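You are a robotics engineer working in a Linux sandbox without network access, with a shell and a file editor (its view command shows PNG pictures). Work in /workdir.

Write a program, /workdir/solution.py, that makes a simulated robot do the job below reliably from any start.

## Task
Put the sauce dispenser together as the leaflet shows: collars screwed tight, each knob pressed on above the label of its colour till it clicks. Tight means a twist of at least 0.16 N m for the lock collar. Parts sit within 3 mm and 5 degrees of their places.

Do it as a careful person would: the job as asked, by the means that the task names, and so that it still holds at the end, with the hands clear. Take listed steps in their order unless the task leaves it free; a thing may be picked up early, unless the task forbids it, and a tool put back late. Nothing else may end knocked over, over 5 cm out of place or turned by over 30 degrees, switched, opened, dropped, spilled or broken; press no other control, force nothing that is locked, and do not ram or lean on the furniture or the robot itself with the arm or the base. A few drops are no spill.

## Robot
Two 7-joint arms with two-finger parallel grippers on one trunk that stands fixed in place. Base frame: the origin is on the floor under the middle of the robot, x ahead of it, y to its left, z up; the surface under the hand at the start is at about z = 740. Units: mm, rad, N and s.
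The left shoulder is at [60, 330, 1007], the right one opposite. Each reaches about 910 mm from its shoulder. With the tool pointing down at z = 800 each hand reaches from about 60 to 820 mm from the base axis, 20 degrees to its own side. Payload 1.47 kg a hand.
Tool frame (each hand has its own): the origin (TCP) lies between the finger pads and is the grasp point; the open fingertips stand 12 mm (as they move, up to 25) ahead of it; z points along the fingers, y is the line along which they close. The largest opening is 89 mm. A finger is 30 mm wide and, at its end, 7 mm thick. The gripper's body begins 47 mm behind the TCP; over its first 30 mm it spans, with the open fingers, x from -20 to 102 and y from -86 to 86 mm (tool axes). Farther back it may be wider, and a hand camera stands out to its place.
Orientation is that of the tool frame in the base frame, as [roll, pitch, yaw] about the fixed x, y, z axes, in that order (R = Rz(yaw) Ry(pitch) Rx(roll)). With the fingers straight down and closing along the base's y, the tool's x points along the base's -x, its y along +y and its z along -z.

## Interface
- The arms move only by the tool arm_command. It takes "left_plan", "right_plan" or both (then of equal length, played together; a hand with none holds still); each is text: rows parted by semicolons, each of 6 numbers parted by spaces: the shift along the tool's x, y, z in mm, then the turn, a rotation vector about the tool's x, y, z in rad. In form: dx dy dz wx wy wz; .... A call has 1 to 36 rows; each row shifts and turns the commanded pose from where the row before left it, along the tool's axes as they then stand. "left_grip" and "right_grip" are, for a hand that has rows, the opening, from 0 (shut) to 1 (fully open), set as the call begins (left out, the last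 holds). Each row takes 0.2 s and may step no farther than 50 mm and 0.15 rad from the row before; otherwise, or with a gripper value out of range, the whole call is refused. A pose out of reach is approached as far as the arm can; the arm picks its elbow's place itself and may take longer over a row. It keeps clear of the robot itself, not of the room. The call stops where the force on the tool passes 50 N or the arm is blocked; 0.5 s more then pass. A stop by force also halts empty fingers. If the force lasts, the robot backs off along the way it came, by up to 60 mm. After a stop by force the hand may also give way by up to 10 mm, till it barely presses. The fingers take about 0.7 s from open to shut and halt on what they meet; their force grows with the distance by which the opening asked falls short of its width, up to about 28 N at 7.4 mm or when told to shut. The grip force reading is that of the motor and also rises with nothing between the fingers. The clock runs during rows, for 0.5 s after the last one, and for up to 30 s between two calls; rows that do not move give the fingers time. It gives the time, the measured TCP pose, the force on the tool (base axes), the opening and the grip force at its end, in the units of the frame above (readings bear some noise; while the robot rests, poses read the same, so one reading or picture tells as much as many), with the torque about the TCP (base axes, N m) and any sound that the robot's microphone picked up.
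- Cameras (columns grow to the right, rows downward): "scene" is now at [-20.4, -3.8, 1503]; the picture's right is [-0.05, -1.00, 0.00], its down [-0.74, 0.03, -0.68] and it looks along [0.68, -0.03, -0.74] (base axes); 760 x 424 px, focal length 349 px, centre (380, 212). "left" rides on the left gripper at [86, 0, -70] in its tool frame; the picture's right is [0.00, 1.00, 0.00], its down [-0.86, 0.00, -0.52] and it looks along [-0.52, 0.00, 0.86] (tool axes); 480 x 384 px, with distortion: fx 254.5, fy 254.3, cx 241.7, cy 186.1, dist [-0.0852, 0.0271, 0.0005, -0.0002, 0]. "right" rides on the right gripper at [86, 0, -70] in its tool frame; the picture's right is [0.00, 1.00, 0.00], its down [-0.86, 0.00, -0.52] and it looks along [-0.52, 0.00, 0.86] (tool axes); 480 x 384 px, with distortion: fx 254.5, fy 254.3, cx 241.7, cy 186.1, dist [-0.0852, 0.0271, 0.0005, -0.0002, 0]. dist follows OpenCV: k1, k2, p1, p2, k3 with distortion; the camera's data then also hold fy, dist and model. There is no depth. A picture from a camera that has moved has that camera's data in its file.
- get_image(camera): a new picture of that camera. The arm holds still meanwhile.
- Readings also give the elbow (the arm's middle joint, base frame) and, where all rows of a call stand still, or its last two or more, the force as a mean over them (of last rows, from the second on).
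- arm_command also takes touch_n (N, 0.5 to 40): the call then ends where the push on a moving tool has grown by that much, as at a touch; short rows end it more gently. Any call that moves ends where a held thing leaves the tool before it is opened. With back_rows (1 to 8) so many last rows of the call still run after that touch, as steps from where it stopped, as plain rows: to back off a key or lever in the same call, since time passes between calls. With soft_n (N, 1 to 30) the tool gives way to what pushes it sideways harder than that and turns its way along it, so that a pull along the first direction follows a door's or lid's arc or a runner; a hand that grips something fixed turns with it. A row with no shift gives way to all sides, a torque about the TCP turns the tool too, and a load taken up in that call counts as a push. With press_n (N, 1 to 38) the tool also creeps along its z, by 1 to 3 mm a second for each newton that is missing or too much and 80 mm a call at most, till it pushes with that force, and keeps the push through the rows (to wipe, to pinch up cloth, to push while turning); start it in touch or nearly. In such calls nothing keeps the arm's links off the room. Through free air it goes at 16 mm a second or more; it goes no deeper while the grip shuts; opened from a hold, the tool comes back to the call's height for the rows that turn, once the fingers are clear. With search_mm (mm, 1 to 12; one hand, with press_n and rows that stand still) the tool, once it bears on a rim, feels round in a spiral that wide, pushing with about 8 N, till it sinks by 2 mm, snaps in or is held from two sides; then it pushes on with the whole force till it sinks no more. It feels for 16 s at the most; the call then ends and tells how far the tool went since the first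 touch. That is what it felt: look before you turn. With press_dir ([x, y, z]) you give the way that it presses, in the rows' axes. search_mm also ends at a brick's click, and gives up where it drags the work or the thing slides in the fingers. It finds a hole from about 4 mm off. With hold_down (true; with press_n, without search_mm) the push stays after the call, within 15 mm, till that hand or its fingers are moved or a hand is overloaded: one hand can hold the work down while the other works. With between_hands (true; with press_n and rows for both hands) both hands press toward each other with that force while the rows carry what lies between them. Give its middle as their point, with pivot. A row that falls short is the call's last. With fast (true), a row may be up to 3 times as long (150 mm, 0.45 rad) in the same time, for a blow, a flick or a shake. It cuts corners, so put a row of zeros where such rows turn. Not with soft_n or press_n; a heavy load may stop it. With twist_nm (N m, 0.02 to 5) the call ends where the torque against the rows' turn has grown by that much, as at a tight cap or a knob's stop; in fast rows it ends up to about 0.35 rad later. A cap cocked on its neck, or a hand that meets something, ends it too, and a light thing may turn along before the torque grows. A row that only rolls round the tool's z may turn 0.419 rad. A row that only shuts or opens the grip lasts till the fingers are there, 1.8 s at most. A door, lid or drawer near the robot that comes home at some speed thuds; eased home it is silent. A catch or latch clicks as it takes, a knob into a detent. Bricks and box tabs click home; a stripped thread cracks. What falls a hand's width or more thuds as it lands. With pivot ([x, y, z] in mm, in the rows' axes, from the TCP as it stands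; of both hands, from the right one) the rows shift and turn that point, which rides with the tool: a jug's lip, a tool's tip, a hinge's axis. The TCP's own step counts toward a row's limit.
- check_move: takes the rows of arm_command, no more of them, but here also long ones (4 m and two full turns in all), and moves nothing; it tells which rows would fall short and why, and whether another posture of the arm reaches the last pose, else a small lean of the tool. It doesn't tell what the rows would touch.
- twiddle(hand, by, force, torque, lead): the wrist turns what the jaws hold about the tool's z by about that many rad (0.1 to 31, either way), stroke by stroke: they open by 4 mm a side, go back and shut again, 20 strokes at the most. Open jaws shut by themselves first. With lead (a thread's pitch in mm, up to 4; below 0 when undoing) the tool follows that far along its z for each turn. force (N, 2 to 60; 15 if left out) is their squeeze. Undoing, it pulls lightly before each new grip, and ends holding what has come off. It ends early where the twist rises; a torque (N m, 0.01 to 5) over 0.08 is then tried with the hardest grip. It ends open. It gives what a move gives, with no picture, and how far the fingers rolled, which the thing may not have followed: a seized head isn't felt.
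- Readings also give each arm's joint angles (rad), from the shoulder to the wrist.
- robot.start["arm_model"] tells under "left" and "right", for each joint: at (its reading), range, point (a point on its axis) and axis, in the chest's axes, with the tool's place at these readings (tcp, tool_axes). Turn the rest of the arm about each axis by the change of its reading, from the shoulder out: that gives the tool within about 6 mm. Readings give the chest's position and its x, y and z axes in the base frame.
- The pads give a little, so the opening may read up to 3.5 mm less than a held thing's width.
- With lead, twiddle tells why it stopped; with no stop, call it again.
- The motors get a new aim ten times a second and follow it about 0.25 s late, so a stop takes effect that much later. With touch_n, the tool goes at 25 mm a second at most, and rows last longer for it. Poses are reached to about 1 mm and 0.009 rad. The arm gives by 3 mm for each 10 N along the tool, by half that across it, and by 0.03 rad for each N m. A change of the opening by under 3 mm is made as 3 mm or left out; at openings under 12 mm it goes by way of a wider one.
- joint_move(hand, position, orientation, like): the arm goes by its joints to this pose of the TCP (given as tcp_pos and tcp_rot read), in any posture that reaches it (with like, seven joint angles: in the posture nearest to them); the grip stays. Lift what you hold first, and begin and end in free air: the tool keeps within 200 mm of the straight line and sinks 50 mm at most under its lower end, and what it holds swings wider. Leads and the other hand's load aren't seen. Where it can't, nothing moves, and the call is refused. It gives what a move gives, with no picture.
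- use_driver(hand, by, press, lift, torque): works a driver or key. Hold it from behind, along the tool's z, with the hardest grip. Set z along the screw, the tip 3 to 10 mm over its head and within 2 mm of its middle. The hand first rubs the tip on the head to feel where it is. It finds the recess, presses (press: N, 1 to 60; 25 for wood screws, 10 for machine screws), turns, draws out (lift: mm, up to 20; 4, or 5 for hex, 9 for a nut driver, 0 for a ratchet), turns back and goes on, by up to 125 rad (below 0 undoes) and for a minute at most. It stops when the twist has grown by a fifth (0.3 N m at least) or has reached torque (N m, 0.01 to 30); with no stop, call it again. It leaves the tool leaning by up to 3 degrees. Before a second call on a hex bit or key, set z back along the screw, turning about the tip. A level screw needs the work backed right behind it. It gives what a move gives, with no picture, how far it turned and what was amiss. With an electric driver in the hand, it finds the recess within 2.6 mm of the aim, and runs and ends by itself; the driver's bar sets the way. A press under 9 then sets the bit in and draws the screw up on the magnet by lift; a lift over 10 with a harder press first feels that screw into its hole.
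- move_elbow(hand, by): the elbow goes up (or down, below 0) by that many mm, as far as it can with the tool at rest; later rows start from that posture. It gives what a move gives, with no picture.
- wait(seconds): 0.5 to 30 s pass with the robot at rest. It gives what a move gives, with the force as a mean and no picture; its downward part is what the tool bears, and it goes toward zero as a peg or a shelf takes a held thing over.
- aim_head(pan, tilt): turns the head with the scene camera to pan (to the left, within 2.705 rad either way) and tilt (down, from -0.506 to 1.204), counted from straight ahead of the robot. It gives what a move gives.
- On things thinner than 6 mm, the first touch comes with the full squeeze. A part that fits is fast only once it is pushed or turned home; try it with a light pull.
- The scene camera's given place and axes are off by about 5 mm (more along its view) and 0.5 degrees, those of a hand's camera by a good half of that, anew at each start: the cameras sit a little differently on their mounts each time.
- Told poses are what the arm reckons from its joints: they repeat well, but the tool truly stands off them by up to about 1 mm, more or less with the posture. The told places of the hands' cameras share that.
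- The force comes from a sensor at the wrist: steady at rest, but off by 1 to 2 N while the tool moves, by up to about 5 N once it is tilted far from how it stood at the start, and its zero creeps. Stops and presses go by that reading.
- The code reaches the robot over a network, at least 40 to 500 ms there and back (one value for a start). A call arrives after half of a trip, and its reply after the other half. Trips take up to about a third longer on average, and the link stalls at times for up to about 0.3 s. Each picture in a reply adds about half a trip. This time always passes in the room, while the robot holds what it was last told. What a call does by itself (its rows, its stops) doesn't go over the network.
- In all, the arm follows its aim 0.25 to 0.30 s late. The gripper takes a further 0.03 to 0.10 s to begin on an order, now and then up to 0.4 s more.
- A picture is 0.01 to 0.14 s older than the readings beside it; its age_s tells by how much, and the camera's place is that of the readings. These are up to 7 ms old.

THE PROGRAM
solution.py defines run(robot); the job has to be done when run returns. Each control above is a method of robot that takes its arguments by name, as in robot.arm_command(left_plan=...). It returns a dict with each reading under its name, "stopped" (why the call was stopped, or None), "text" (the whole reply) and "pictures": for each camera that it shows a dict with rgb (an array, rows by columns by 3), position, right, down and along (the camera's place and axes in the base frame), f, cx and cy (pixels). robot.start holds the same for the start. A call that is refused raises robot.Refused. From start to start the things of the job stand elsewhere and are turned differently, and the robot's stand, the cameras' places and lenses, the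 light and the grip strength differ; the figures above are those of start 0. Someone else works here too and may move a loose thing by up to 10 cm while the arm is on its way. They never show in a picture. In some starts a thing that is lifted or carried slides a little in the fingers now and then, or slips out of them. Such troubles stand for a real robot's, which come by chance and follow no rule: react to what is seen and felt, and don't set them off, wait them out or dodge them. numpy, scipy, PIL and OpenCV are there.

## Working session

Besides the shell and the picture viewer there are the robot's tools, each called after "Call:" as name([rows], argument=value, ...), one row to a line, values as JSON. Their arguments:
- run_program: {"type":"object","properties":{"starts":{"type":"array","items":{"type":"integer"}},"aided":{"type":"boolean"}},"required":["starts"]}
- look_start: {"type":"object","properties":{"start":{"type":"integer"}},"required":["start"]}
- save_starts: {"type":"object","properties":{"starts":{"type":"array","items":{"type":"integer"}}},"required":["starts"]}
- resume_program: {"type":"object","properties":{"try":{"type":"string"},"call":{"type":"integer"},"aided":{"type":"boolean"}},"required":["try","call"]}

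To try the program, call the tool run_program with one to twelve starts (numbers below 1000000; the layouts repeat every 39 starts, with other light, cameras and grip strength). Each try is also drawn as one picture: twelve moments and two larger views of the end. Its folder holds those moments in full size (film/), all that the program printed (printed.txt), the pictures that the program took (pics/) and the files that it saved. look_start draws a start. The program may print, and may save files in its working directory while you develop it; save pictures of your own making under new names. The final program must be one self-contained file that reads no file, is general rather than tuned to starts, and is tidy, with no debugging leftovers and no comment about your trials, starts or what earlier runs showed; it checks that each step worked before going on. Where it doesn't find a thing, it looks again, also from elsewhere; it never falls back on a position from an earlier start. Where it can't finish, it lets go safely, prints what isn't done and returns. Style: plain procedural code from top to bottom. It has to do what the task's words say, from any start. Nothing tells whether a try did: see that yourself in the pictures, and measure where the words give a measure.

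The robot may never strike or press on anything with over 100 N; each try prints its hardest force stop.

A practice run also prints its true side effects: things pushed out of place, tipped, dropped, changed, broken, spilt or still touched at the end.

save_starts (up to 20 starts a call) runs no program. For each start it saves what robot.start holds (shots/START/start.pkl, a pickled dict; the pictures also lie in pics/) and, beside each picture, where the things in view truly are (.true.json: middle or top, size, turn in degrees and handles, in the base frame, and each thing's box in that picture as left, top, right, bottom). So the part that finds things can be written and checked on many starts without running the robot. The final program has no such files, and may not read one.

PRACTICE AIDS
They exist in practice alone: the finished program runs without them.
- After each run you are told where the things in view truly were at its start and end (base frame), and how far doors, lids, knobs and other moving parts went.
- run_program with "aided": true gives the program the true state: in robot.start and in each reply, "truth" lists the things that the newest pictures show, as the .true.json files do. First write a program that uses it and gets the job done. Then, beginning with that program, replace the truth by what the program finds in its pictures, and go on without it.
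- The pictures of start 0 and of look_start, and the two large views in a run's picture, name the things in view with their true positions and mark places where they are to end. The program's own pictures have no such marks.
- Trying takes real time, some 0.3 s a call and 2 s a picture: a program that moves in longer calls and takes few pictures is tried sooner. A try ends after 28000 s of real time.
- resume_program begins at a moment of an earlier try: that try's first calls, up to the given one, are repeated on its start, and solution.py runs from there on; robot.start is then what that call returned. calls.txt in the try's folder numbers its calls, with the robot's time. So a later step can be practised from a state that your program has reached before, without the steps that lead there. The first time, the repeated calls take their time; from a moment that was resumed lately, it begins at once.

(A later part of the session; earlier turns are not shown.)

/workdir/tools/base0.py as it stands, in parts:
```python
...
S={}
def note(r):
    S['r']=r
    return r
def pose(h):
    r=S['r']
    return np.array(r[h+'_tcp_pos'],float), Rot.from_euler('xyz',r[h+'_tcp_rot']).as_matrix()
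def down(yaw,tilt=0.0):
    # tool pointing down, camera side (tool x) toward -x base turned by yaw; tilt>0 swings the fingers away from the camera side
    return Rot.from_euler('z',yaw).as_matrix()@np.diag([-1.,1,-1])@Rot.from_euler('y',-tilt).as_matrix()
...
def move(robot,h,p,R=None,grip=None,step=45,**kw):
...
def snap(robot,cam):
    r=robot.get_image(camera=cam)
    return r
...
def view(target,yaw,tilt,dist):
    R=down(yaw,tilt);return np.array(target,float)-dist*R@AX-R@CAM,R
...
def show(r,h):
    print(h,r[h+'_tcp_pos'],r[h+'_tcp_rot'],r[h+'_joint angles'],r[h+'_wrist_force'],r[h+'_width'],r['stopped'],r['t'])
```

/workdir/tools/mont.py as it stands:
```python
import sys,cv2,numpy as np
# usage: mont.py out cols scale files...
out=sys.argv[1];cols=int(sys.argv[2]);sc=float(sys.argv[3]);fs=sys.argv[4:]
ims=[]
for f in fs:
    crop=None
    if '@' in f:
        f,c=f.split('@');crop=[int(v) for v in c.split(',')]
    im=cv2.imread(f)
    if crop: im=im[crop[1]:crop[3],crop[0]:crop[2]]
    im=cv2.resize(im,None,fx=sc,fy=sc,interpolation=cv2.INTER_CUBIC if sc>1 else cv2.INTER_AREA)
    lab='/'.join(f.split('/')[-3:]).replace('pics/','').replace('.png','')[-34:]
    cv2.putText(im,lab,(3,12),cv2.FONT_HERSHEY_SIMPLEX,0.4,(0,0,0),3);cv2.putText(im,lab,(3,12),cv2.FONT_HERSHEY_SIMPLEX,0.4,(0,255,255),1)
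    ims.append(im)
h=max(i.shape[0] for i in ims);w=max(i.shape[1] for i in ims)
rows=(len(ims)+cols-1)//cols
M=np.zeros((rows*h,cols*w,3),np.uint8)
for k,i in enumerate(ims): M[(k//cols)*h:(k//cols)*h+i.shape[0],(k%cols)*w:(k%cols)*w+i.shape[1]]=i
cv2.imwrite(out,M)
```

View /tmp/m.png

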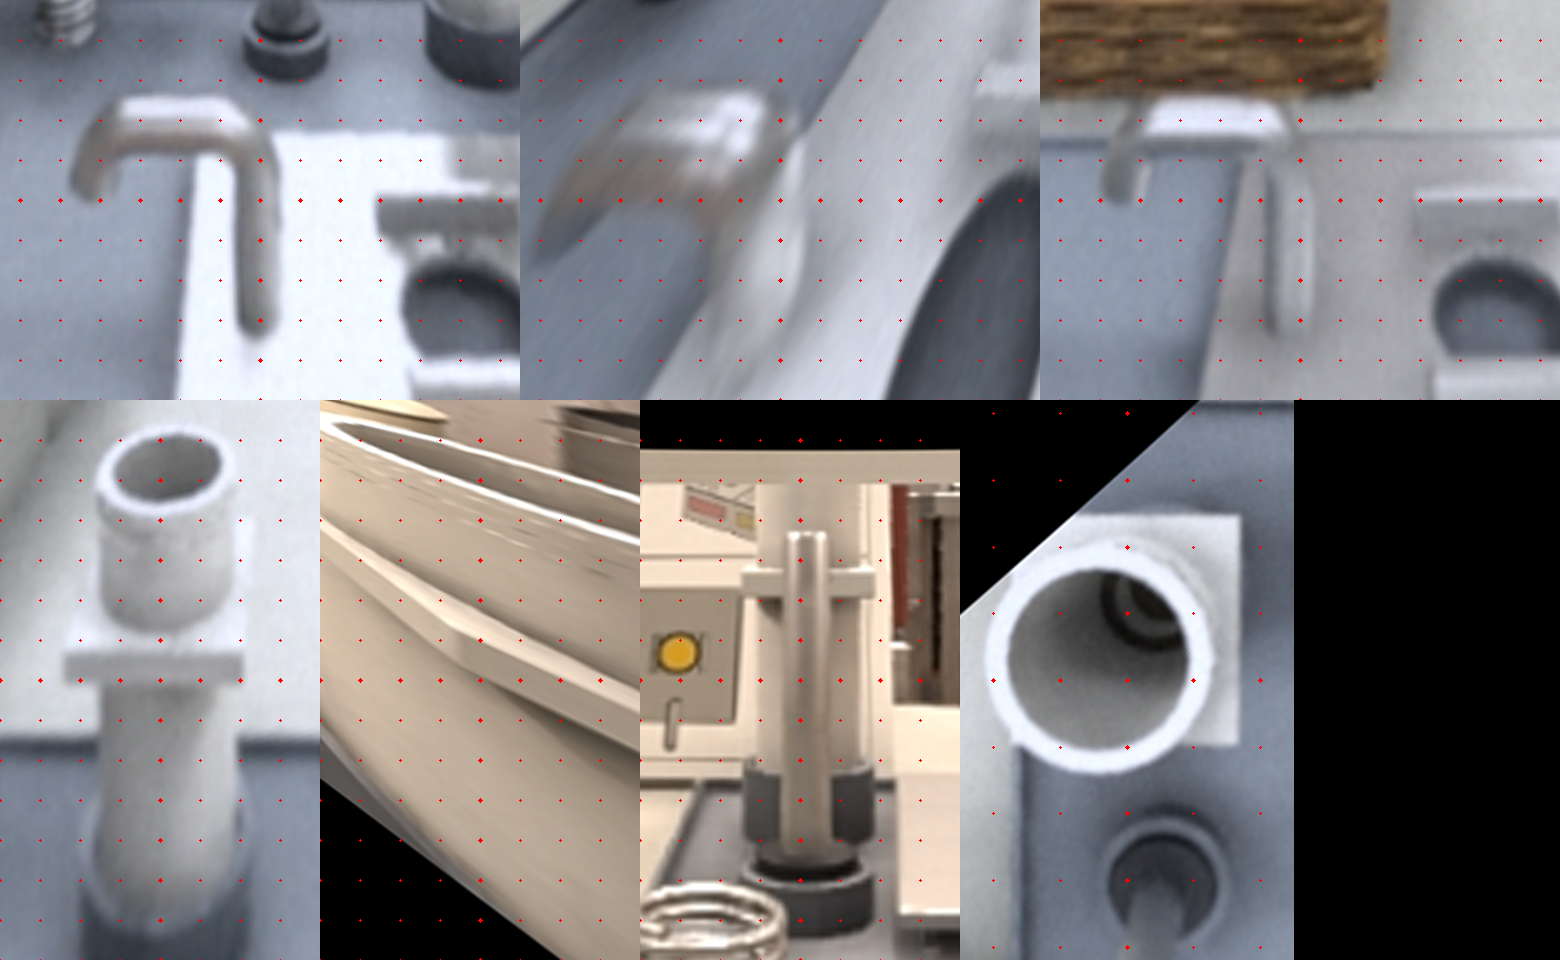

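View /tmp/m2.png

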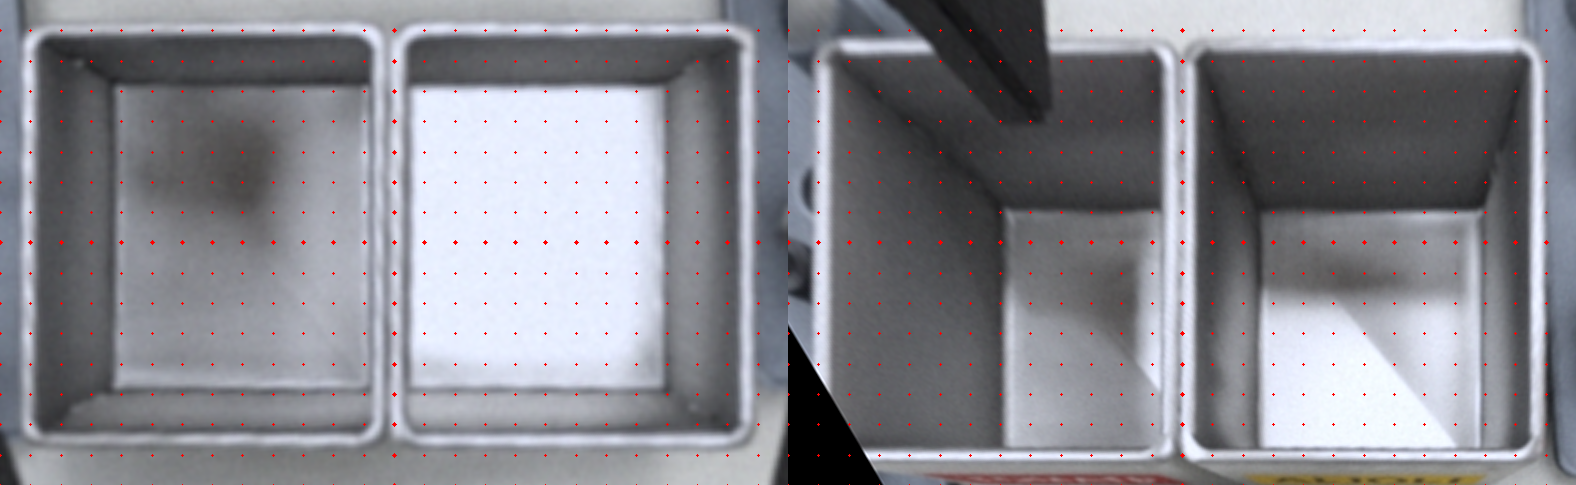

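```bash
cd /workdir; cat >> tools/base0.py <<'E'
def settle(robot,h,p,R,n=3,tol=0.3):
    for i in range(n):
        p0,R0=pose(h)
        if np.linalg.norm(p0-p)<tol and np.linalg.norm(Rot.from_matrix(R0.T@R).as_rotvec())<0.003: break
        move(robot,h,p,R)
def grip(robot,h,w):
    return note(robot.arm_command(**{h+'_plan':'0 0 0 0 0 0',h+'_grip':w/88.9}))
def lower(robot,h,d,n=4,step=2.0,**kw):
    p,R=pose(h)
    r=move(robot,h,p-[0,0,d],R,step=max(step,d/35),touch_n=n,**kw);return r
def tr(r,names):
    for t in r['truth']:
        if any(n in t['name'] for n in names): print('   T',t['name'],t['centre'],t.get('yaw'),t.get('tilt'),t.get('foot_top_z'))
def extra(r):
    print('   ',{k:v for k,v in r.items() if not (k.startswith(('left_','right_','chest','head')) or k in('text','truth','pictures','t','stopped') or 'allow a turn' in k)})
def via(robot,h,p,R,z,g=None):
    c,_=pose(h);move(robot,h,[c[0],c[1],max(z,c[2])]);move(robot,h,[p[0],p[1],z],R,grip=None if g is None else g/88.9);move(robot,h,p,R);settle(robot,h,np.array(p,float),R)
E
cat tools/base0.py > solution.py; cat >> solution.py <<'E'
def run(robot):
    note(robot.start);h='right'
    move(robot,'left',[400,450,1080])
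    move(robot,h,[500,-300,1000],down(-1.6))
    R=down(-np.pi)
    via(robot,h,[617,-378,795],R,950,40);show(S['r'],h)
    r=snap(robot,h);tr(r,['lid'])
    r=grip(robot,h,0);show(r,h);print(r['right_grasp_force'])
    r=move(robot,h,[617,-378,950],R);show(r,h);print(r['right_torque']);r=snap(robot,h);tr(r,['lid'])
    a=np.radians(-4);R=down(-np.pi+a);w=np.array([549.8,-139.9,0]);u=np.array([np.cos(a),np.sin(a),0])
    p=w-u*(675-617)+[0,0,795+84+6]
    via(robot,h,p,R,950);show(S['r'],h);r=snap(robot,h);tr(r,['lid','disp'])
    r=lower(robot,h,20,5);show(r,h);extra(r);print(r['right_torque'])
    r=snap(robot,h);tr(r,['lid','disp'])
    r=grip(robot,h,40);extra(r);move(robot,h,pose(h)[0]+[0,0,60]);r=snap(robot,h);tr(r,['lid','disp'])
    # barrel
    R=down(-np.pi)
    via(robot,h,[710,-265,855],R,950,60);show(S['r'],h);r=snap(robot,h);tr(r,['barrel'])
    r=grip(robot,h,0);show(r,h)
    r=move(robot,h,[710,-265,965],R);show(r,h);r=snap(robot,h);tr(r,['barrel'])
    R=down(-np.pi+a)
    via(robot,h,w+[0,0,831+111+8],R,965);show(S['r'],h);r=snap(robot,h);tr(r,['barrel','lid'])
    r=lower(robot,h,100,4,3);show(r,h);extra(r)
    r=snap(robot,h);tr(r,['barrel','lid','disp'])
E
```

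```text
(no output)
```

Call:
run_program(starts=[2], aided=true)

```text
start 2: the program ran to its end; ended at 49 s after 43 calls; force stops 0; side effects: pump barrel1 is still touched; picture: runs/006_start2/film.png
truly, at the start (base frame, mm): sauce dispenser middle [554.0, -80.0, 784.0], turned -94.0 degrees; spout lid middle [661.0, 218.0, 777.0], turned -90.0 degrees; pump barrel middle [710.0, 105.0, 799.0], turned -90.0 degrees; valve ball middle [412.0, 222.0, 748.0], turned -103.0 degrees; pump spring middle [510.0, 113.0, 764.0], turned -116.0 degrees; pump plunger middle [600.0, 125.0, 791.0], turned -88.0 degrees; spout lid middle [661.0, -378.0, 777.0], turned -90.0 degrees; pump barrel middle [710.0, -265.0, 799.0], turned -90.0 degrees; valve ball middle [508.0, -420.0, 752.0], turned -47.0 degrees; pump spring middle [546.0, -253.0, 764.0], turned 100.0 degrees; pump plunger middle [635.0, -265.0, 791.0], turned -90.0 degrees; lock collar middle [519.0, 182.0, 752.0], turned 173.0 degrees; red pump knob middle [516.0, 326.0, 751.0], turned -127.0 degrees; lock collar middle [508.0, -309.0, 752.0], turned 42.0 degrees; yellow pump knob middle [436.0, -361.0, 751.0], turned 76.0 degrees; second pump tray middle [620.0, -335.0, 753.0], turned -90.0 degrees
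truly, at the end (base frame, mm): sauce dispenser middle [554.0, -80.0, 784.0], turned -94.0 degrees; spout lid middle [661.0, 218.0, 777.0], turned -90.0 degrees; pump barrel middle [710.0, 105.0, 799.0], turned -90.0 degrees; valve ball middle [412.0, 222.0, 748.0], turned -103.0 degrees; pump spring middle [510.0, 113.0, 764.0], turned -116.0 degrees; pump plunger middle [600.0, 125.0, 791.0], turned -88.0 degrees; spout lid middle [536.0, -139.0, 854.0], turned -94.0 degrees; pump barrel middle [550.0, -141.0, 824.0], turned -100.0 degrees; pump spring middle [546.0, -253.0, 764.0], turned 100.0 degrees; pump plunger middle [635.0, -265.0, 791.0], turned -90.0 degrees; lock collar middle [519.0, 182.0, 752.0], turned 173.0 degrees; red pump knob middle [516.0, 326.0, 751.0], turned -127.0 degrees; lock collar middle [508.0, -309.0, 752.0], turned 42.0 degrees; yellow pump knob middle [436.0, -361.0, 751.0], turned 76.0 degrees; second pump tray middle [620.0, -335.0, 753.0], turned -90.0 degrees; leaflet middle [881.0, -110.0, 873.0], turned -89.0 degrees
nged by as much as was asked; the commanded pose now lies on the row's line, as far along as the tool got 25.1
    {'stopped in row 10 (right hand)': "the force on the tool changed by as much as was asked; the commanded pose now lies on the row's line, as far along as the tool got"}
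[0.02, 0.07, 0.0]
   T sauce dispenser [554.0, -80.0, 784.0] -94.0 0 [740.0, 828.0]
   T spout lid [661.0, 218.0, 777.0] -90.0 0 [744.0, 809.0]
   T spout lid [536.0, -138.0, 854.0] -94.0 0 [821.0, 886.0]
    {}
   T sauce dispenser [554.0, -80.0, 784.0] -94.0 0 [740.0, 828.0]
   T spout lid [661.0, 218.0, 777.0] -90.0 0 [744.0, 809.0]
   T spout lid [536.0, -138.0, 854.0] -94.0 0 [821.0, 886.0]
right [709.7, -266.1, 854.6] [3.136, 0.0, 0.004] [0.618, 0.923, -0.843, 1.267, 0.677, 1.237, -0.237] [-0.6, 0.1, -0.4] 60.5 None 33.8
   T pump barrel [710.0, 105.0, 799.0] -90.0 0 [744.0, 854.0]
   T pump barrel [710.0, -265.0, 799.0] -90.0 0 [744.0, 854.0]
right [709.8, -265.8, 855.0] [3.136, -0.002, 0.004] [0.62, 0.922, -0.845, 1.269, 0.677, 1.236, -0.237] [-0.2, 0.3, 0.2] 32.8 None 35.6
right [709.9, -265.3, 965.3] [-3.138, 0.002, 0.004] [0.541, 0.836, -0.846, 1.042, 0.593, 1.487, -0.169] [-0.2, 0.4, 0.0] 32.8 None 36.9
   T pump barrel [710.0, 105.0, 799.0] -90.0 0 [744.0, 854.0]
   T pump barrel [710.0, -265.0, 909.0] -90.0 1 [854.0, 965.0]
right [549.7, -139.9, 951.0] [-3.141, -0.002, -0.07] [1.356, 0.405, -1.134, 1.829, 0.398, 1.162, 0.159] [-0.1, -0.2, -0.3] 32.8 None 42.9
   T spout lid [661.0, 218.0, 777.0] -90.0 0 [744.0, 809.0]
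   T pump barrel [710.0, 105.0, 799.0] -90.0 0 [744.0, 854.0]
   T spout lid [536.0, -138.0, 854.0] -94.0 0 [821.0, 886.0]
   T pump barrel [550.0, -140.0, 895.0] -99.0 0 [840.0, 950.0]
right [549.8, -140.6, 880.3] [-3.141, -0.002, -0.07] [1.281, 0.487, -1.026, 1.93, 0.494, 1.002, 0.098] [0.0, 0.4, 0.3] 32.8 stopped in row 26 (right hand): the force on the tool changed by as much as was asked; the commanded pose now lies on the row's line, as far along as the tool got 48.8
    {'stopped in row 26 (right hand)': "the force on the tool changed by as much as was asked; the commanded pose now lies on the row's line, as far along as the tool got"}
   T sauce dispenser [554.0, -80.0, 784.0] -94.0 0 [740.0, 828.0]
   T spout lid [661.0, 218.0, 777.0] -90.0 0 [744.0, 809.0]
   T pump barrel [710.0, 105.0, 799.0] -90.0 0 [744.0, 854.0]
   T spout lid [536.0, -139.0, 854.0] -94.0 0 [821.0, 886.0]
   T pump barrel [550.0, -141.0, 824.0] -100.0 0 [769.0, 879.0]
```

```bash
cd /workdir; d=$(ls -d runs/* | tail -1); cat $d/printed.txt | head -30;  python3 tools/mont.py /tmp/m.png 3 1 $(ls $d/pics/*right.png | tail -n +2); tail -3 $d/calls.txt
```

```text
right [616.8, -377.8, 794.3] [-3.136, -0.003, -0.007] [0.66, 0.737, -0.873, 1.826, 0.71, 0.922, -0.532] [-0.3, 0.2, -0.6] 40.3 None 13.2
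   T spout lid [661.0, 218.0, 777.0] -90.0 0 [744.0, 809.0]
   T spout lid [661.0, -378.0, 777.0] -90.0 0 [744.0, 809.0]
right [616.9, -377.4, 794.3] [-3.138, 0.005, -0.009] [0.66, 0.742, -0.873, 1.815, 0.705, 0.932, -0.525] [0.5, -0.9, 0.1] 11.9 None 14.5
27.7
right [616.2, -377.5, 950.0] [-3.138, 0.001, 0.004] [0.754, 0.522, -1.045, 1.674, 0.478, 1.229, -0.403] [-0.1, -0.1, -2.1] 11.9 None 15.9
[0.02, 0.08, 0.0]
   T spout lid [661.0, 218.0, 777.0] -90.0 0 [744.0, 809.0]
   T spout lid [660.0, -377.0, 933.0] -90.0 0 [900.0, 966.0]
right [491.7, -135.2, 885.2] [-3.135, -0.004, -0.073] [1.564, 0.283, -1.194, 2.15, 0.342, 0.909, 0.244] [0.1, 0.1, -1.8] 11.9 None 22.5
   T sauce dispenser [554.0, -80.0, 784.0] -94.0 0 [740.0, 828.0]
   T spout lid [661.0, 218.0, 777.0] -90.0 0 [744.0, 809.0]
   T spout lid [536.0, -138.0, 866.0] -94.0 2 [830.0, 901.0]
right [492.4, -135.4, 871.4] [-3.14, -0.009, -0.075] [1.531, 0.314, -1.155, 2.162, 0.374, 0.874, 0.225] [-0.1, -0.1, -2.1] 11.9 stopped in row 10 (right hand): the force on the tool changed by as much as was asked; the commanded pose now lies on the row's line, as far along as the tool got 25.1
    {'stopped in row 10 (right hand)': "the force on the tool changed by as much as was asked; the commanded pose now lies on the row's line, as far along as the tool got"}
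[0.02, 0.07, 0.0]
   T sauce dispenser [554.0, -80.0, 784.0] -94.0 0 [740.0, 828.0]
   T spout lid [661.0, 218.0, 777.0] -90.0 0 [744.0, 809.0]
   T spout lid [536.0, -138.0, 854.0] -94.0 0 [821.0, 886.0]
    {}
   T sauce dispenser [554.0, -80.0, 784.0] -94.0 0 [740.0, 828.0]
   T spout lid [661.0, 218.0, 777.0] -90.0 0 [744.0, 809.0]
   T spout lid [536.0, -138.0, 854.0] -94.0 0 [821.0, 886.0]
right [709.7, -266.1, 854.6] [3.136, 0.0, 0.004] [0.618, 0.923, -0.843, 1.267, 0.677, 1.237, -0.237] [-0.6, 0.1, -0.4] 60.5 None 33.8
   T pump barrel [710.0, 105.0, 799.0] -90.0 0 [744.0, 854.0]
   T pump barrel [710.0, -265.0, 799.0] -90.0 0 [744.0, 854.0]
right [709.8, -265.8, 855.0] [3.136, -0.002, 0.004] [0.62, 0.922, -0.845, 1.269, 0.677, 1.236, -0.237] [-0.2, 0.3, 0.2] 32.8 None 35.6
right [709.9, -265.3, 965.3] [-3.138, 0.002, 0.004] [0.541, 0.836, -0.846, 1.042, 0.593, 1.487, -0.169] [-0.2, 0.4, 0.0] 32.8 None 36.9
   T pump barrel [710.0, 105.0, 799.0] -90.0 0 [744.0, 854.0]
   T pump barrel [710.0, -265.0, 909.0] -90.0 1 [854.0, 965.0]
41 43.0 s get_image
42 48.8 s arm_command
43 48.9 s get_image
```

View /tmp/m.png

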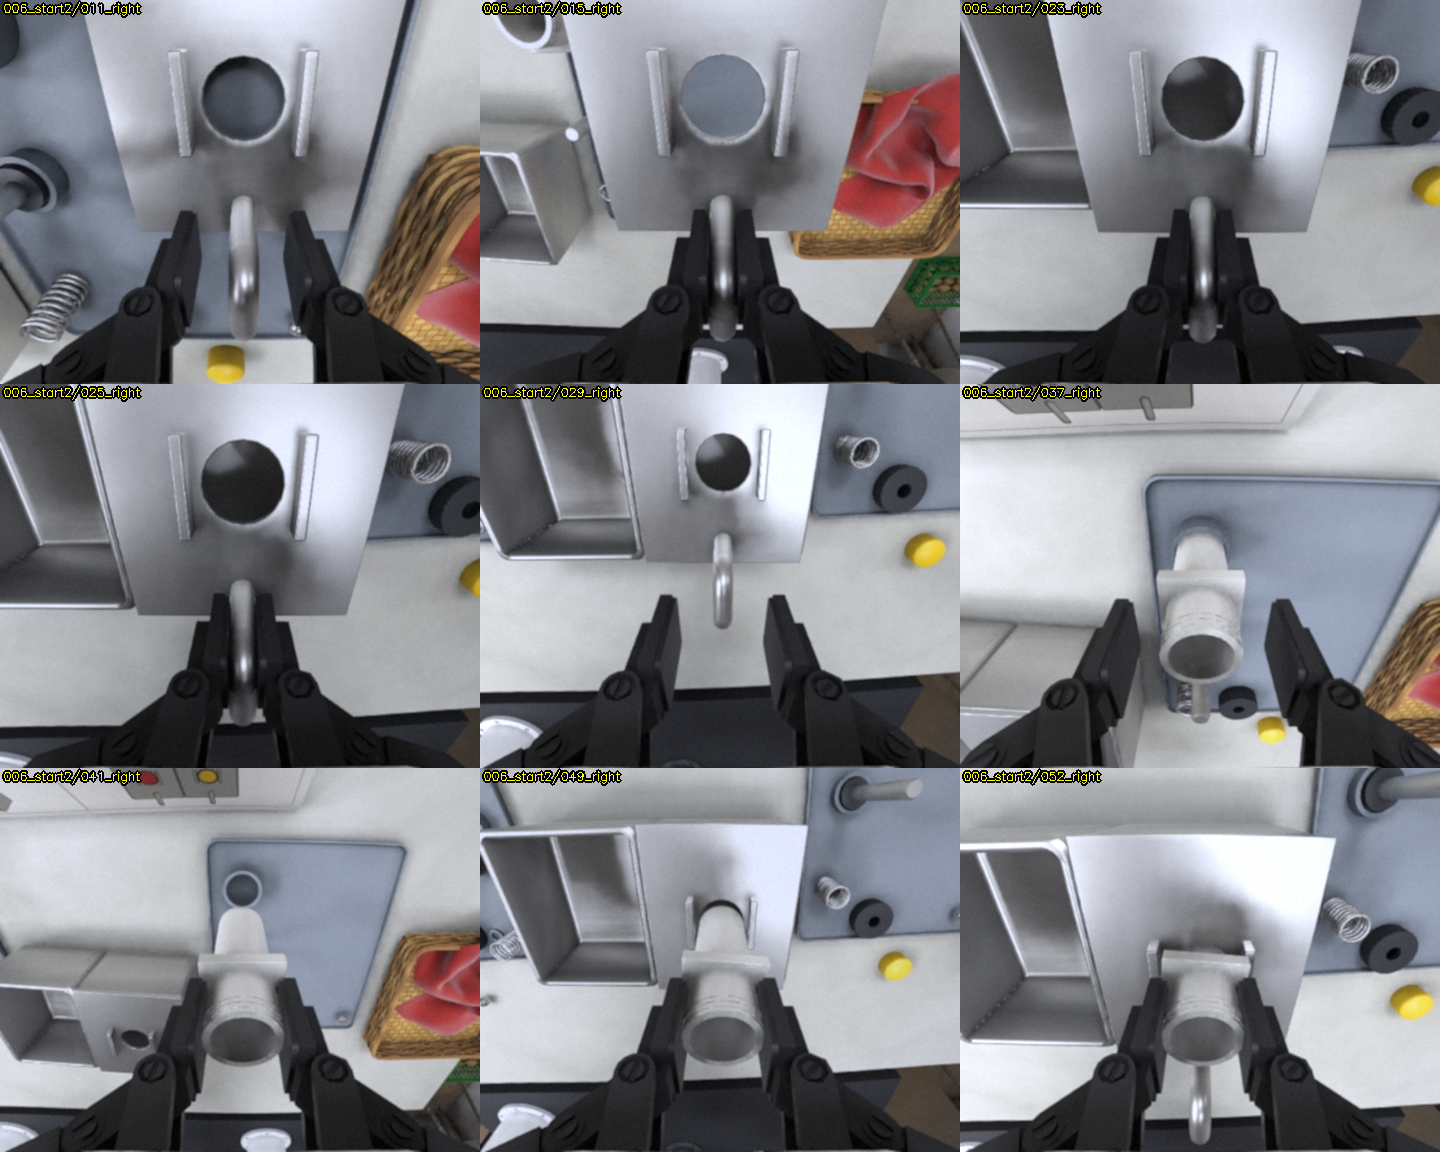

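```bash
cd /workdir; cat >> tools/base0.py <<'E'
def show(r,h):
    print(h,r[h+'_tcp_pos'],r[h+'_tcp_rot'],'F',r[h+'_wrist_force'],'T',r[h+'_torque'],'w',r[h+'_width'],(r['stopped'] or '')[:70],r['t'])
def tr(r,names,near=None):
    for t in r['truth']:
        if any(n in t['name'] for n in names) and t['centre'][1]<50: print('   T',t['name'],t['centre'],t.get('yaw'),t.get('tilt'),t.get('foot_top_z'))
E
cat tools/base0.py > solution.py; cat >> solution.py <<'E'
def run(robot):
    note(robot.start);h='right'
    note(robot.wait(seconds=0.5))
    a=np.radians(-4);w=np.array([549.8,-139.9,0])
    move(robot,h,w+[0,0,882],down(-np.pi+a+0.1))
    r=lower(robot,h,20,4,2);show(r,h);extra(r)
    r=snap(robot,h);tr(r,['barrel'])
    r=grip(robot,h,50);extra(r)
    R=down(-np.pi)
    via(robot,h,[508,-420,770.5],R,930,34);show(S['r'],h);r=snap(robot,h);tr(r,['ball','barrel'])
    r=grip(robot,h,0);show(r,h)
    via(robot,h,w+[0,0,869+27],R,930);show(S['r'],h);r=snap(robot,h);tr(r,['ball'])
    r=grip(robot,h,30);extra(r);r=note(robot.wait(seconds=1));extra(r)
    p,R2=view(w+[0,0,869],-np.pi,-0.54,170);move(robot,h,w+[0,0,950]);move(robot,h,p,R2);r=snap(robot,h);tr(r,['ball'])
    R=down(-np.pi)
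    via(robot,h,[546,-253,790],R,940,44);show(S['r'],h);r=snap(robot,h);tr(r,['spring'])
    r=grip(robot,h,0);show(r,h)
    via(robot,h,w+[0,0,869+46+5],R,940);show(S['r'],h);r=snap(robot,h);tr(r,['spring'])
    r=lower(robot,h,24,3,2);show(r,h);extra(r)
    r=grip(robot,h,36);extra(r);r=note(robot.wait(seconds=1));extra(r)
    move(robot,h,w+[0,0,950]);move(robot,h,p,R2);r=snap(robot,h);tr(r,['spring','ball'])
    via(robot,h,[635,-265,830],R,940,36);show(S['r'],h);r=snap(robot,h);tr(r,['plunger'])
    r=grip(robot,h,0);show(r,h)
    via(robot,h,w+[0,0,869+86+5],R,975);show(S['r'],h);r=snap(robot,h);tr(r,['plunger'])
    r=lower(robot,h,62,3,2);show(r,h);extra(r);r=snap(robot,h);tr(r,['plunger'])
    r=grip(robot,h,36);extra(r)
    move(robot,h,w+[0,0,960]);r=snap(robot,h);tr(r,['plunger','spring','ball','barrel'])
    via(robot,h,[508,-309,768.5],R,980,62);show(S['r'],h);r=snap(robot,h);tr(r,['collar'])
    r=grip(robot,h,0);show(r,h)
    via(robot,h,w+[0,0,965],R,980);show(S['r'],h);r=snap(robot,h);tr(r,['collar','plunger'])
E
```

```text
(no output)
```

Call:
resume_program(try="006_start2", call=43, aided=true)

```text
start 2: the program ran to its end; ended at 131 s after 81 calls; force stops 0; side effects: pump collar1 is still touched; picture: runs/007_start2/film.png
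truly, at the start (base frame, mm): sauce dispenser middle [554.0, -80.0, 784.0], turned -94.0 degrees; spout lid middle [661.0, 218.0, 777.0], turned -90.0 degrees; pump barrel middle [710.0, 105.0, 799.0], turned -90.0 degrees; valve ball middle [412.0, 222.0, 748.0], turned -103.0 degrees; pump spring middle [510.0, 113.0, 764.0], turned -116.0 degrees; pump plunger middle [600.0, 125.0, 791.0], turned -88.0 degrees; spout lid middle [661.0, -378.0, 777.0], turned -90.0 degrees; pump barrel middle [710.0, -265.0, 799.0], turned -90.0 degrees; valve ball middle [508.0, -420.0, 752.0], turned -47.0 degrees; pump spring middle [546.0, -253.0, 764.0], turned 100.0 degrees; pump plunger middle [635.0, -265.0, 791.0], turned -90.0 degrees; lock collar middle [519.0, 182.0, 752.0], turned 173.0 degrees; red pump knob middle [516.0, 326.0, 751.0], turned -127.0 degrees; lock collar middle [508.0, -309.0, 752.0], turned 42.0 degrees; yellow pump knob middle [436.0, -361.0, 751.0], turned 76.0 degrees; second pump tray middle [620.0, -335.0, 753.0], turned -90.0 degrees
truly, at the end (base frame, mm): sauce dispenser middle [554.0, -80.0, 784.0], turned -94.0 degrees; spout lid middle [661.0, 218.0, 777.0], turned -90.0 degrees; pump barrel middle [710.0, 105.0, 799.0], turned -90.0 degrees; valve ball middle [412.0, 222.0, 748.0], turned -103.0 degrees; pump spring middle [510.0, 113.0, 764.0], turned -116.0 degrees; pump plunger middle [600.0, 125.0, 791.0], turned -88.0 degrees; spout lid middle [537.0, -137.0, 854.0], turned -94.0 degrees; pump barrel middle [551.0, -138.0, 812.0], turned -94.0 degrees; pump spring middle [556.0, -130.0, 878.0], turned 135.0 degrees; pump plunger middle [511.0, -138.0, 842.0], turned -180.0 degrees; lock collar middle [519.0, 182.0, 752.0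], turned 173.0 degrees; red pump knob middle [516.0, 326.0, 751.0], turned -127.0 degrees; lock collar middle [549.0, -140.0, 949.0], turned 42.0 degrees; yellow pump knob middle [436.0, -361.0, 751.0], turned 76.0 degrees; second pump tray middle [620.0, -335.0, 753.0], turned -90.0 degrees; leaflet middle [881.0, -110.0, 873.0], turned -89.0 degrees

    {}
    {}
   T valve ball [550.0, -141.0, 773.0] -27.0 36 [761.0, 785.0]
right [548.0, -253.6, 794.6] [-3.126, -0.011, 0.0] F [-5.8, -7.2, 38.6] T [2.43, -0.35, 0.25] w 45.7  82.6
   T pump spring [546.0, -253.0, 764.0] 100.0 0 [744.0, 784.0]
right [548.5, -247.9, 796.0] [-3.134, -0.014, 0.002] F [-3.1, 0.0, 38.5] T [1.95, -0.37, 0.15] w 24.5  83.9
right [549.1, -139.3, 919.9] [3.14, 0.0, -0.005] F [0.0, -0.1, -0.3] T [0.03, 0.0, -0.01] w 24.5  90.7
   T pump spring [547.0, -139.0, 888.0] 101.0 1 [868.0, 909.0]
right [549.7, -140.2, 918.5] [3.14, 0.0, -0.005] F [0.2, -0.1, 0.2] T [0.01, 0.01, 0.0] w 24.5 stopped in row 3 (right hand): the force on the tool changed by as muc 91.9
    {'stopped in row 3 (right hand)': "the force on the tool changed by as much as was asked; the commanded pose now lies on the row's line, as far along as the tool got"}
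    {}
    {}
   T pump spring [558.0, -136.0, 879.0] 116.0 31 [854.0, 904.0]
right [635.6, -264.9, 830.2] [3.14, -0.007, -0.007] F [0.0, 0.4, 0.3] T [-0.06, 0.01, 0.0] w 36.4  103.4
   T pump plunger [635.0, -265.0, 791.0] -90.0 0 [744.0, 839.0]
right [635.5, -264.8, 830.3] [3.14, -0.007, -0.007] F [0.2, 0.2, 0.4] T [-0.03, 0.03, 0.0] w 11.9  104.7
right [549.2, -138.5, 958.4] [3.136, 0.002, 0.002] F [-2.3, -2.3, 9.7] T [-0.1, 0.08, 0.0] w 11.5  111.6
   T pump plunger [547.0, -139.0, 937.0] -75.0 5 [888.0, 985.0]
right [548.7, -138.2, 958.7] [3.136, 0.002, 0.004] F [-0.3, -0.6, 1.5] T [-0.03, -0.06, -0.01] w 11.5 stopped in row 3 (right hand): the force on the tool changed by as muc 112.8
    {'stopped in row 3 (right hand)': "the force on the tool changed by as much as was asked; the commanded pose now lies on the row's line, as far along as the tool got"}
   T pump plunger [547.0, -138.0, 937.0] -75.0 5 [888.0, 986.0]
    {}
   T pump barrel [551.0, -138.0, 812.0] -94.0 0 [757.0, 867.0]
   T pump spring [556.0, -130.0, 878.0] 135.0 60 [854.0, 903.0]
   T pump plunger [511.0, -138.0, 842.0] -180.0 95 [822.0, 862.0]
right [508.5, -309.0, 768.4] [3.137, 0.0, 0.0] F [-0.3, 0.2, 0.1] T [-0.03, -0.04, 0.0] w 61.6  120.9
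   T lock collar [508.0, -309.0, 752.0] 42.0 0 [744.0, 761.0]
right [508.5, -309.0, 768.3] [3.137, 0.0, 0.0] F [-0.2, 0.4, -0.1] T [-0.06, -0.02, 0.0] w 42.8  122.7
right [550.1, -139.9, 965.1] [3.136, 0.007, 0.0] F [-0.5, 0.2, 0.6] T [-0.04, -0.07, 0.0] w 42.8  130.5
   T pump plunger [511.0, -138.0, 842.0] -180.0 95 [822.0, 862.0]
   T lock collar [550.0, -140.0, 949.0] 42.0 0 [940.0, 958.0]
```

```bash
cd /workdir; d=$(ls -d runs/* | tail -1); echo $d; cat $d/printed.txt | head -22 | cut -c1-200;  python3 tools/mont.py /tmp/m.png 4 0.85 $(ls $d/pics/*right.png | tail -n 13 | head -13); tail -1 $d/calls.txt
```

```text
runs/007_start2
right [549.8, -139.1, 869.2] [3.14, -0.005, 0.032] F [-0.2, -0.2, -0.1] T [0.03, -0.05, 0.01] w 32.8 stopped in row 8 (right hand): the force on the tool changed by as muc 53.0
    {'stopped in row 8 (right hand)': "the force on the tool changed by as much as was asked; the commanded pose now lies on the row's line, as far along as the tool got"}
   T pump barrel [550.0, -139.0, 813.0] -94.0 0 [758.0, 868.0]
    {}
right [507.7, -418.6, 768.7] [-3.136, 0.0, 0.002] F [-1.6, 1.3, 4.6] T [0.08, -0.11, -0.05] w 33.8  61.7
   T pump barrel [550.0, -139.0, 812.0] -94.0 0 [757.0, 867.0]
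   T valve ball [508.0, -420.0, 752.0] -47.0 0 [744.0, 760.0]
right [508.3, -418.7, 769.5] [-3.138, 0.0, 0.009] F [-3.0, 2.1, 5.2] T [-0.05, -0.11, -0.02] w 15.5  63.1
right [549.9, -139.5, 895.2] [-3.141, 0.0, 0.005] F [0.0, 0.3, 0.0] T [-0.03, 0.0, 0.01] w 15.5  70.7
   T valve ball [550.0, -139.0, 879.0] -46.0 16 [868.0, 890.0]
    {}
    {}
   T valve ball [550.0, -141.0, 773.0] -27.0 36 [761.0, 785.0]
right [548.0, -253.6, 794.6] [-3.126, -0.011, 0.0] F [-5.8, -7.2, 38.6] T [2.43, -0.35, 0.25] w 45.7  82.6
   T pump spring [546.0, -253.0, 764.0] 100.0 0 [744.0, 784.0]
right [548.5, -247.9, 796.0] [-3.134, -0.014, 0.002] F [-3.1, 0.0, 38.5] T [1.95, -0.37, 0.15] w 24.5  83.9
right [549.1, -139.3, 919.9] [3.14, 0.0, -0.005] F [0.0, -0.1, -0.3] T [0.03, 0.0, -0.01] w 24.5  90.7
   T pump spring [547.0, -139.0, 888.0] 101.0 1 [868.0, 909.0]
right [549.7, -140.2, 918.5] [3.14, 0.0, -0.005] F [0.2, -0.1, 0.2] T [0.01, 0.01, 0.0] w 24.5 stopped in row 3 (right hand): the force on the tool changed by as muc 91.9
    {'stopped in row 3 (right hand)': "the force on the tool changed by as much as was asked; the commanded pose now lies on the row's line, as far along as the tool got"}
    {}
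    {}
124 130.6 s get_image
```

View /tmp/m.png

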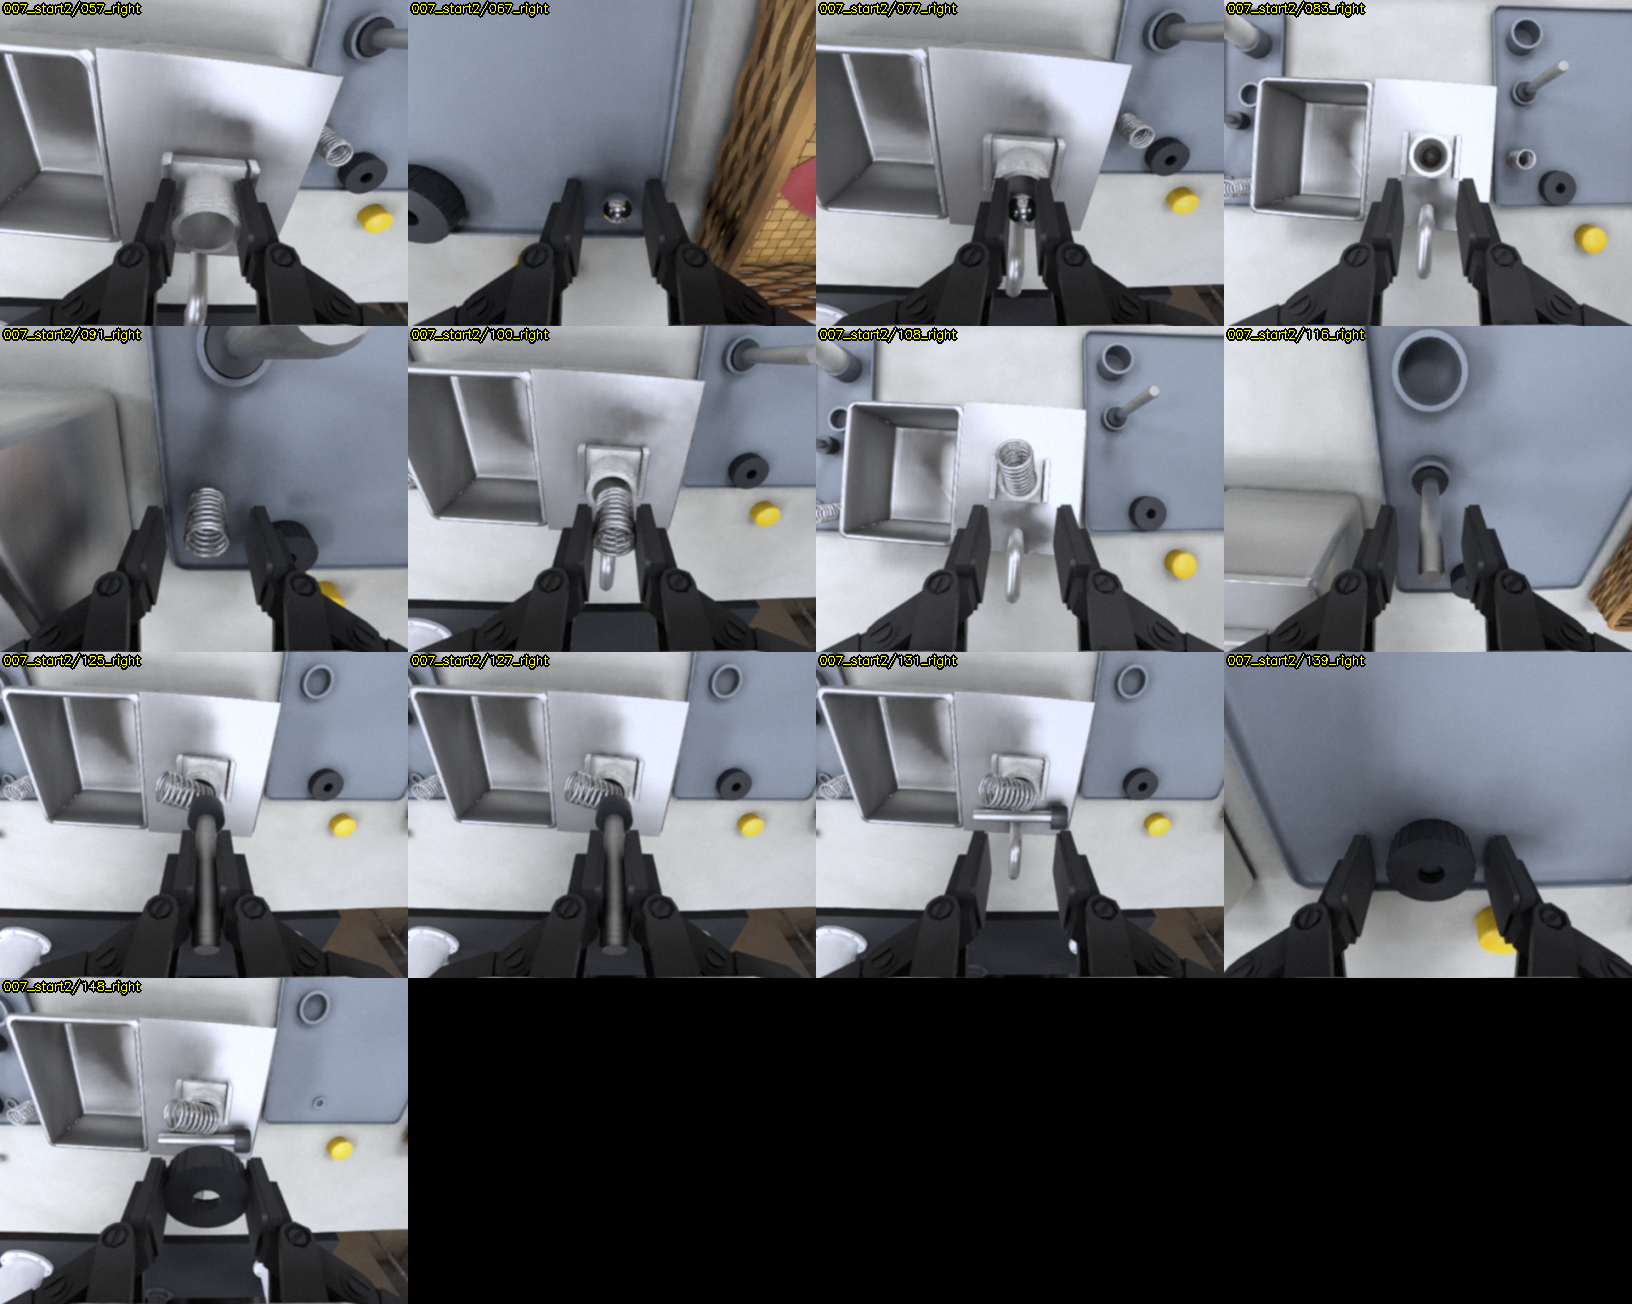

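```bash
cd /workdir; grep get_image runs/007_start2/calls.txt | tail -11 | head -3; cat tools/base0.py > solution.py; cat >> solution.py <<'E'
def run(robot):
    note(robot.start);h='right'
    note(robot.wait(seconds=0.5))
    w=np.array([550.0,-139.4,0]);R=down(-np.pi)
    p,R2=view(w+[0,0,869],-np.pi,-0.54,170)
    R=down(-4.5)
    via(robot,h,[546,-253,790],R,940,44);show(S['r'],h)
    r=grip(robot,h,0);show(r,h)
    via(robot,h,w+[0,0,867+46+5],R,940);show(S['r'],h);r=snap(robot,h);tr(r,['spring'])
    r=lower(robot,h,24,3,2);show(r,h);extra(r)
    r=grip(robot,h,36);extra(r);r=note(robot.wait(seconds=1));extra(r)
    move(robot,h,w+[0,0,950]);move(robot,h,p,R2);r=snap(robot,h);tr(r,['spring','ball'])
    R=down(-np.pi)
    via(robot,h,[635,-265,830],R,940,36);show(S['r'],h)
    r=grip(robot,h,0);show(r,h)
    via(robot,h,w+[0,0,867+86+5],R,975);show(S['r'],h);r=snap(robot,h);tr(r,['plunger'])
    r=lower(robot,h,64,3,2);show(r,h);extra(r);r=snap(robot,h);tr(r,['plunger'])
    r=grip(robot,h,36);extra(r)
    move(robot,h,w+[0,0,960]);r=snap(robot,h);tr(r,['plunger','spring','ball','barrel'])
    via(robot,h,[508,-309,768.5],R,980,62);show(S['r'],h)
    r=grip(robot,h,0);show(r,h)
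    via(robot,h,w+[0,0,965],R,980);show(S['r'],h);r=snap(robot,h);tr(r,['collar','plunger'])
E
```

```text
63 70.7 s get_image
68 75.8 s get_image
75 82.6 s get_image
```

Call:
resume_program(try="007_start2", call=68, aided=true)

```text
start 2: the program ran to its end; ended at 140 s after 54 calls; force stops 0; side effects: pump collar1 is still touched; picture: runs/008_start2/film.png
truly, at the start (base frame, mm): sauce dispenser middle [554.0, -80.0, 784.0], turned -94.0 degrees; spout lid middle [661.0, 218.0, 777.0], turned -90.0 degrees; pump barrel middle [710.0, 105.0, 799.0], turned -90.0 degrees; valve ball middle [412.0, 222.0, 748.0], turned -103.0 degrees; pump spring middle [510.0, 113.0, 764.0], turned -116.0 degrees; pump plunger middle [600.0, 125.0, 791.0], turned -88.0 degrees; spout lid middle [661.0, -378.0, 777.0], turned -90.0 degrees; pump barrel middle [710.0, -265.0, 799.0], turned -90.0 degrees; valve ball middle [508.0, -420.0, 752.0], turned -47.0 degrees; pump spring middle [546.0, -253.0, 764.0], turned 100.0 degrees; pump plunger middle [635.0, -265.0, 791.0], turned -90.0 degrees; lock collar middle [519.0, 182.0, 752.0], turned 173.0 degrees; red pump knob middle [516.0, 326.0, 751.0], turned -127.0 degrees; lock collar middle [508.0, -309.0, 752.0], turned 42.0 degrees; yellow pump knob middle [436.0, -361.0, 751.0], turned 76.0 degrees; second pump tray middle [620.0, -335.0, 753.0], turned -90.0 degrees
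truly, at the end (base frame, mm): sauce dispenser middle [554.0, -80.0, 784.0], turned -94.0 degrees; spout lid middle [661.0, 218.0, 777.0], turned -90.0 degrees; pump barrel middle [710.0, 105.0, 799.0], turned -90.0 degrees; valve ball middle [412.0, 222.0, 748.0], turned -103.0 degrees; pump spring middle [510.0, 113.0, 764.0], turned -116.0 degrees; pump plunger middle [600.0, 125.0, 791.0], turned -88.0 degrees; spout lid middle [536.0, -139.0, 854.0], turned -94.0 degrees; pump barrel middle [550.0, -139.0, 812.0], turned -94.0 degrees; pump plunger middle [550.0, -139.0, 874.0], turned -90.0 degrees; lock collar middle [519.0, 182.0, 752.0], turned 173.0 degrees; red pump knob middle [516.0, 326.0, 751.0], turned -127.0 degrees; lock collar middle [550.0, -139.0, 949.0], turned 33.0 degrees; yellow pump knob middle [436.0, -361.0, 751.0], turned 76.0 degrees; second pump tray middle [620.0, -335.0, 753.0], turned -90.0 degrees; leaflet middle [881.0, -110.0, 873.0], turned -89.0 degrees; first pump tray middle [620.0, 175.0, 753.0], turned -90.0 degrees
right [545.6, -253.8, 789.7] [-3.136, -0.002, -1.361] F [0.2, 0.4, 0.2] T [-0.08, 0.04, 0.0] w 43.9  85.0
right [545.6, -253.8, 789.8] [-3.136, -0.002, -1.361] F [0.6, 0.4, 0.3] T [-0.03, 0.05, -0.01] w 23.8  86.0
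right [550.1, -138.8, 918.7] [-3.141, 0.0, -1.358] F [-0.1, 0.2, -0.3] T [-0.03, -0.01, 0.0] w 23.8  92.6
   T pump spring [550.0, -138.0, 893.0] 102.0 0 [873.0, 913.0]
right [550.2, -139.2, 894.5] [-3.141, 0.0, -1.358] F [-0.2, 0.3, -0.1] T [-0.04, -0.02, 0.01] w 23.8  95.7
    {}
    {}
    {}
   T valve ball [550.0, -141.0, 773.0] -27.0 36 [761.0, 785.0]
   T pump spring [550.0, -138.0, 807.0] 102.0 0 [787.0, 827.0]
right [634.9, -264.3, 829.4] [-3.14, -0.004, 0.0] F [-0.1, 0.3, 0.1] T [-0.04, -0.02, 0.01] w 36.0  108.8
right [635.0, -264.7, 829.5] [-3.141, -0.004, 0.0] F [0.0, -0.1, 0.0] T [-0.09, -0.01, -0.01] w 11.9  110.0
right [549.9, -139.0, 957.8] [3.14, -0.004, 0.003] F [-0.4, 0.0, -0.6] T [0.01, -0.07, 0.01] w 11.9  116.2
   T pump plunger [550.0, -139.0, 920.0] -90.0 0 [872.0, 967.0]
right [550.4, -138.9, 912.8] [3.14, -0.004, 0.003] F [-0.4, -0.1, 0.3] T [0.0, -0.08, 0.01] w 11.9 stopped in row 25 (right hand): the force on the tool changed by as mu 121.8
    {'stopped in row 25 (right hand)': "the force on the tool changed by as much as was asked; the commanded pose now lies on the row's line, as far along as the tool got"}
   T pump plunger [550.0, -138.0, 875.0] -90.0 0 [827.0, 922.0]
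    {}
   T pump barrel [550.0, -139.0, 812.0] -94.0 0 [757.0, 867.0]
   T pump spring [550.0, -138.0, 807.0] 102.0 0 [787.0, 827.0]
   T pump plunger [550.0, -139.0, 874.0] -90.0 0 [827.0, 922.0]
right [507.0, -309.2, 768.5] [3.136, -0.003, -0.007] F [0.1, 0.4, 0.2] T [-0.05, 0.02, 0.0] w 61.9  130.3
right [507.3, -309.3, 768.5] [3.136, 0.003, -0.007] F [0.0, 0.1, 0.4] T [-0.02, -0.01, 0.0] w 42.8  131.8
right [550.3, -139.3, 964.9] [-3.141, 0.0, 0.0] F [-0.1, 0.4, 0.0] T [-0.05, -0.01, -0.01] w 42.5  139.6
   T pump plunger [550.0, -139.0, 874.0] -90.0 0 [827.0, 922.0]
   T lock collar [550.0, -139.0, 949.0] 33.0 0 [941.0, 958.0]
```

```bash
cd /workdir; d=$(ls -d runs/* | tail -1); echo $d;  python3 tools/mont.py /tmp/m.png 3 0.85 $(ls $d/pics/*right.png | tail -n 6); tail -1 $d/calls.txt
```

```text
runs/008_start2
122 139.6 s get_image
```

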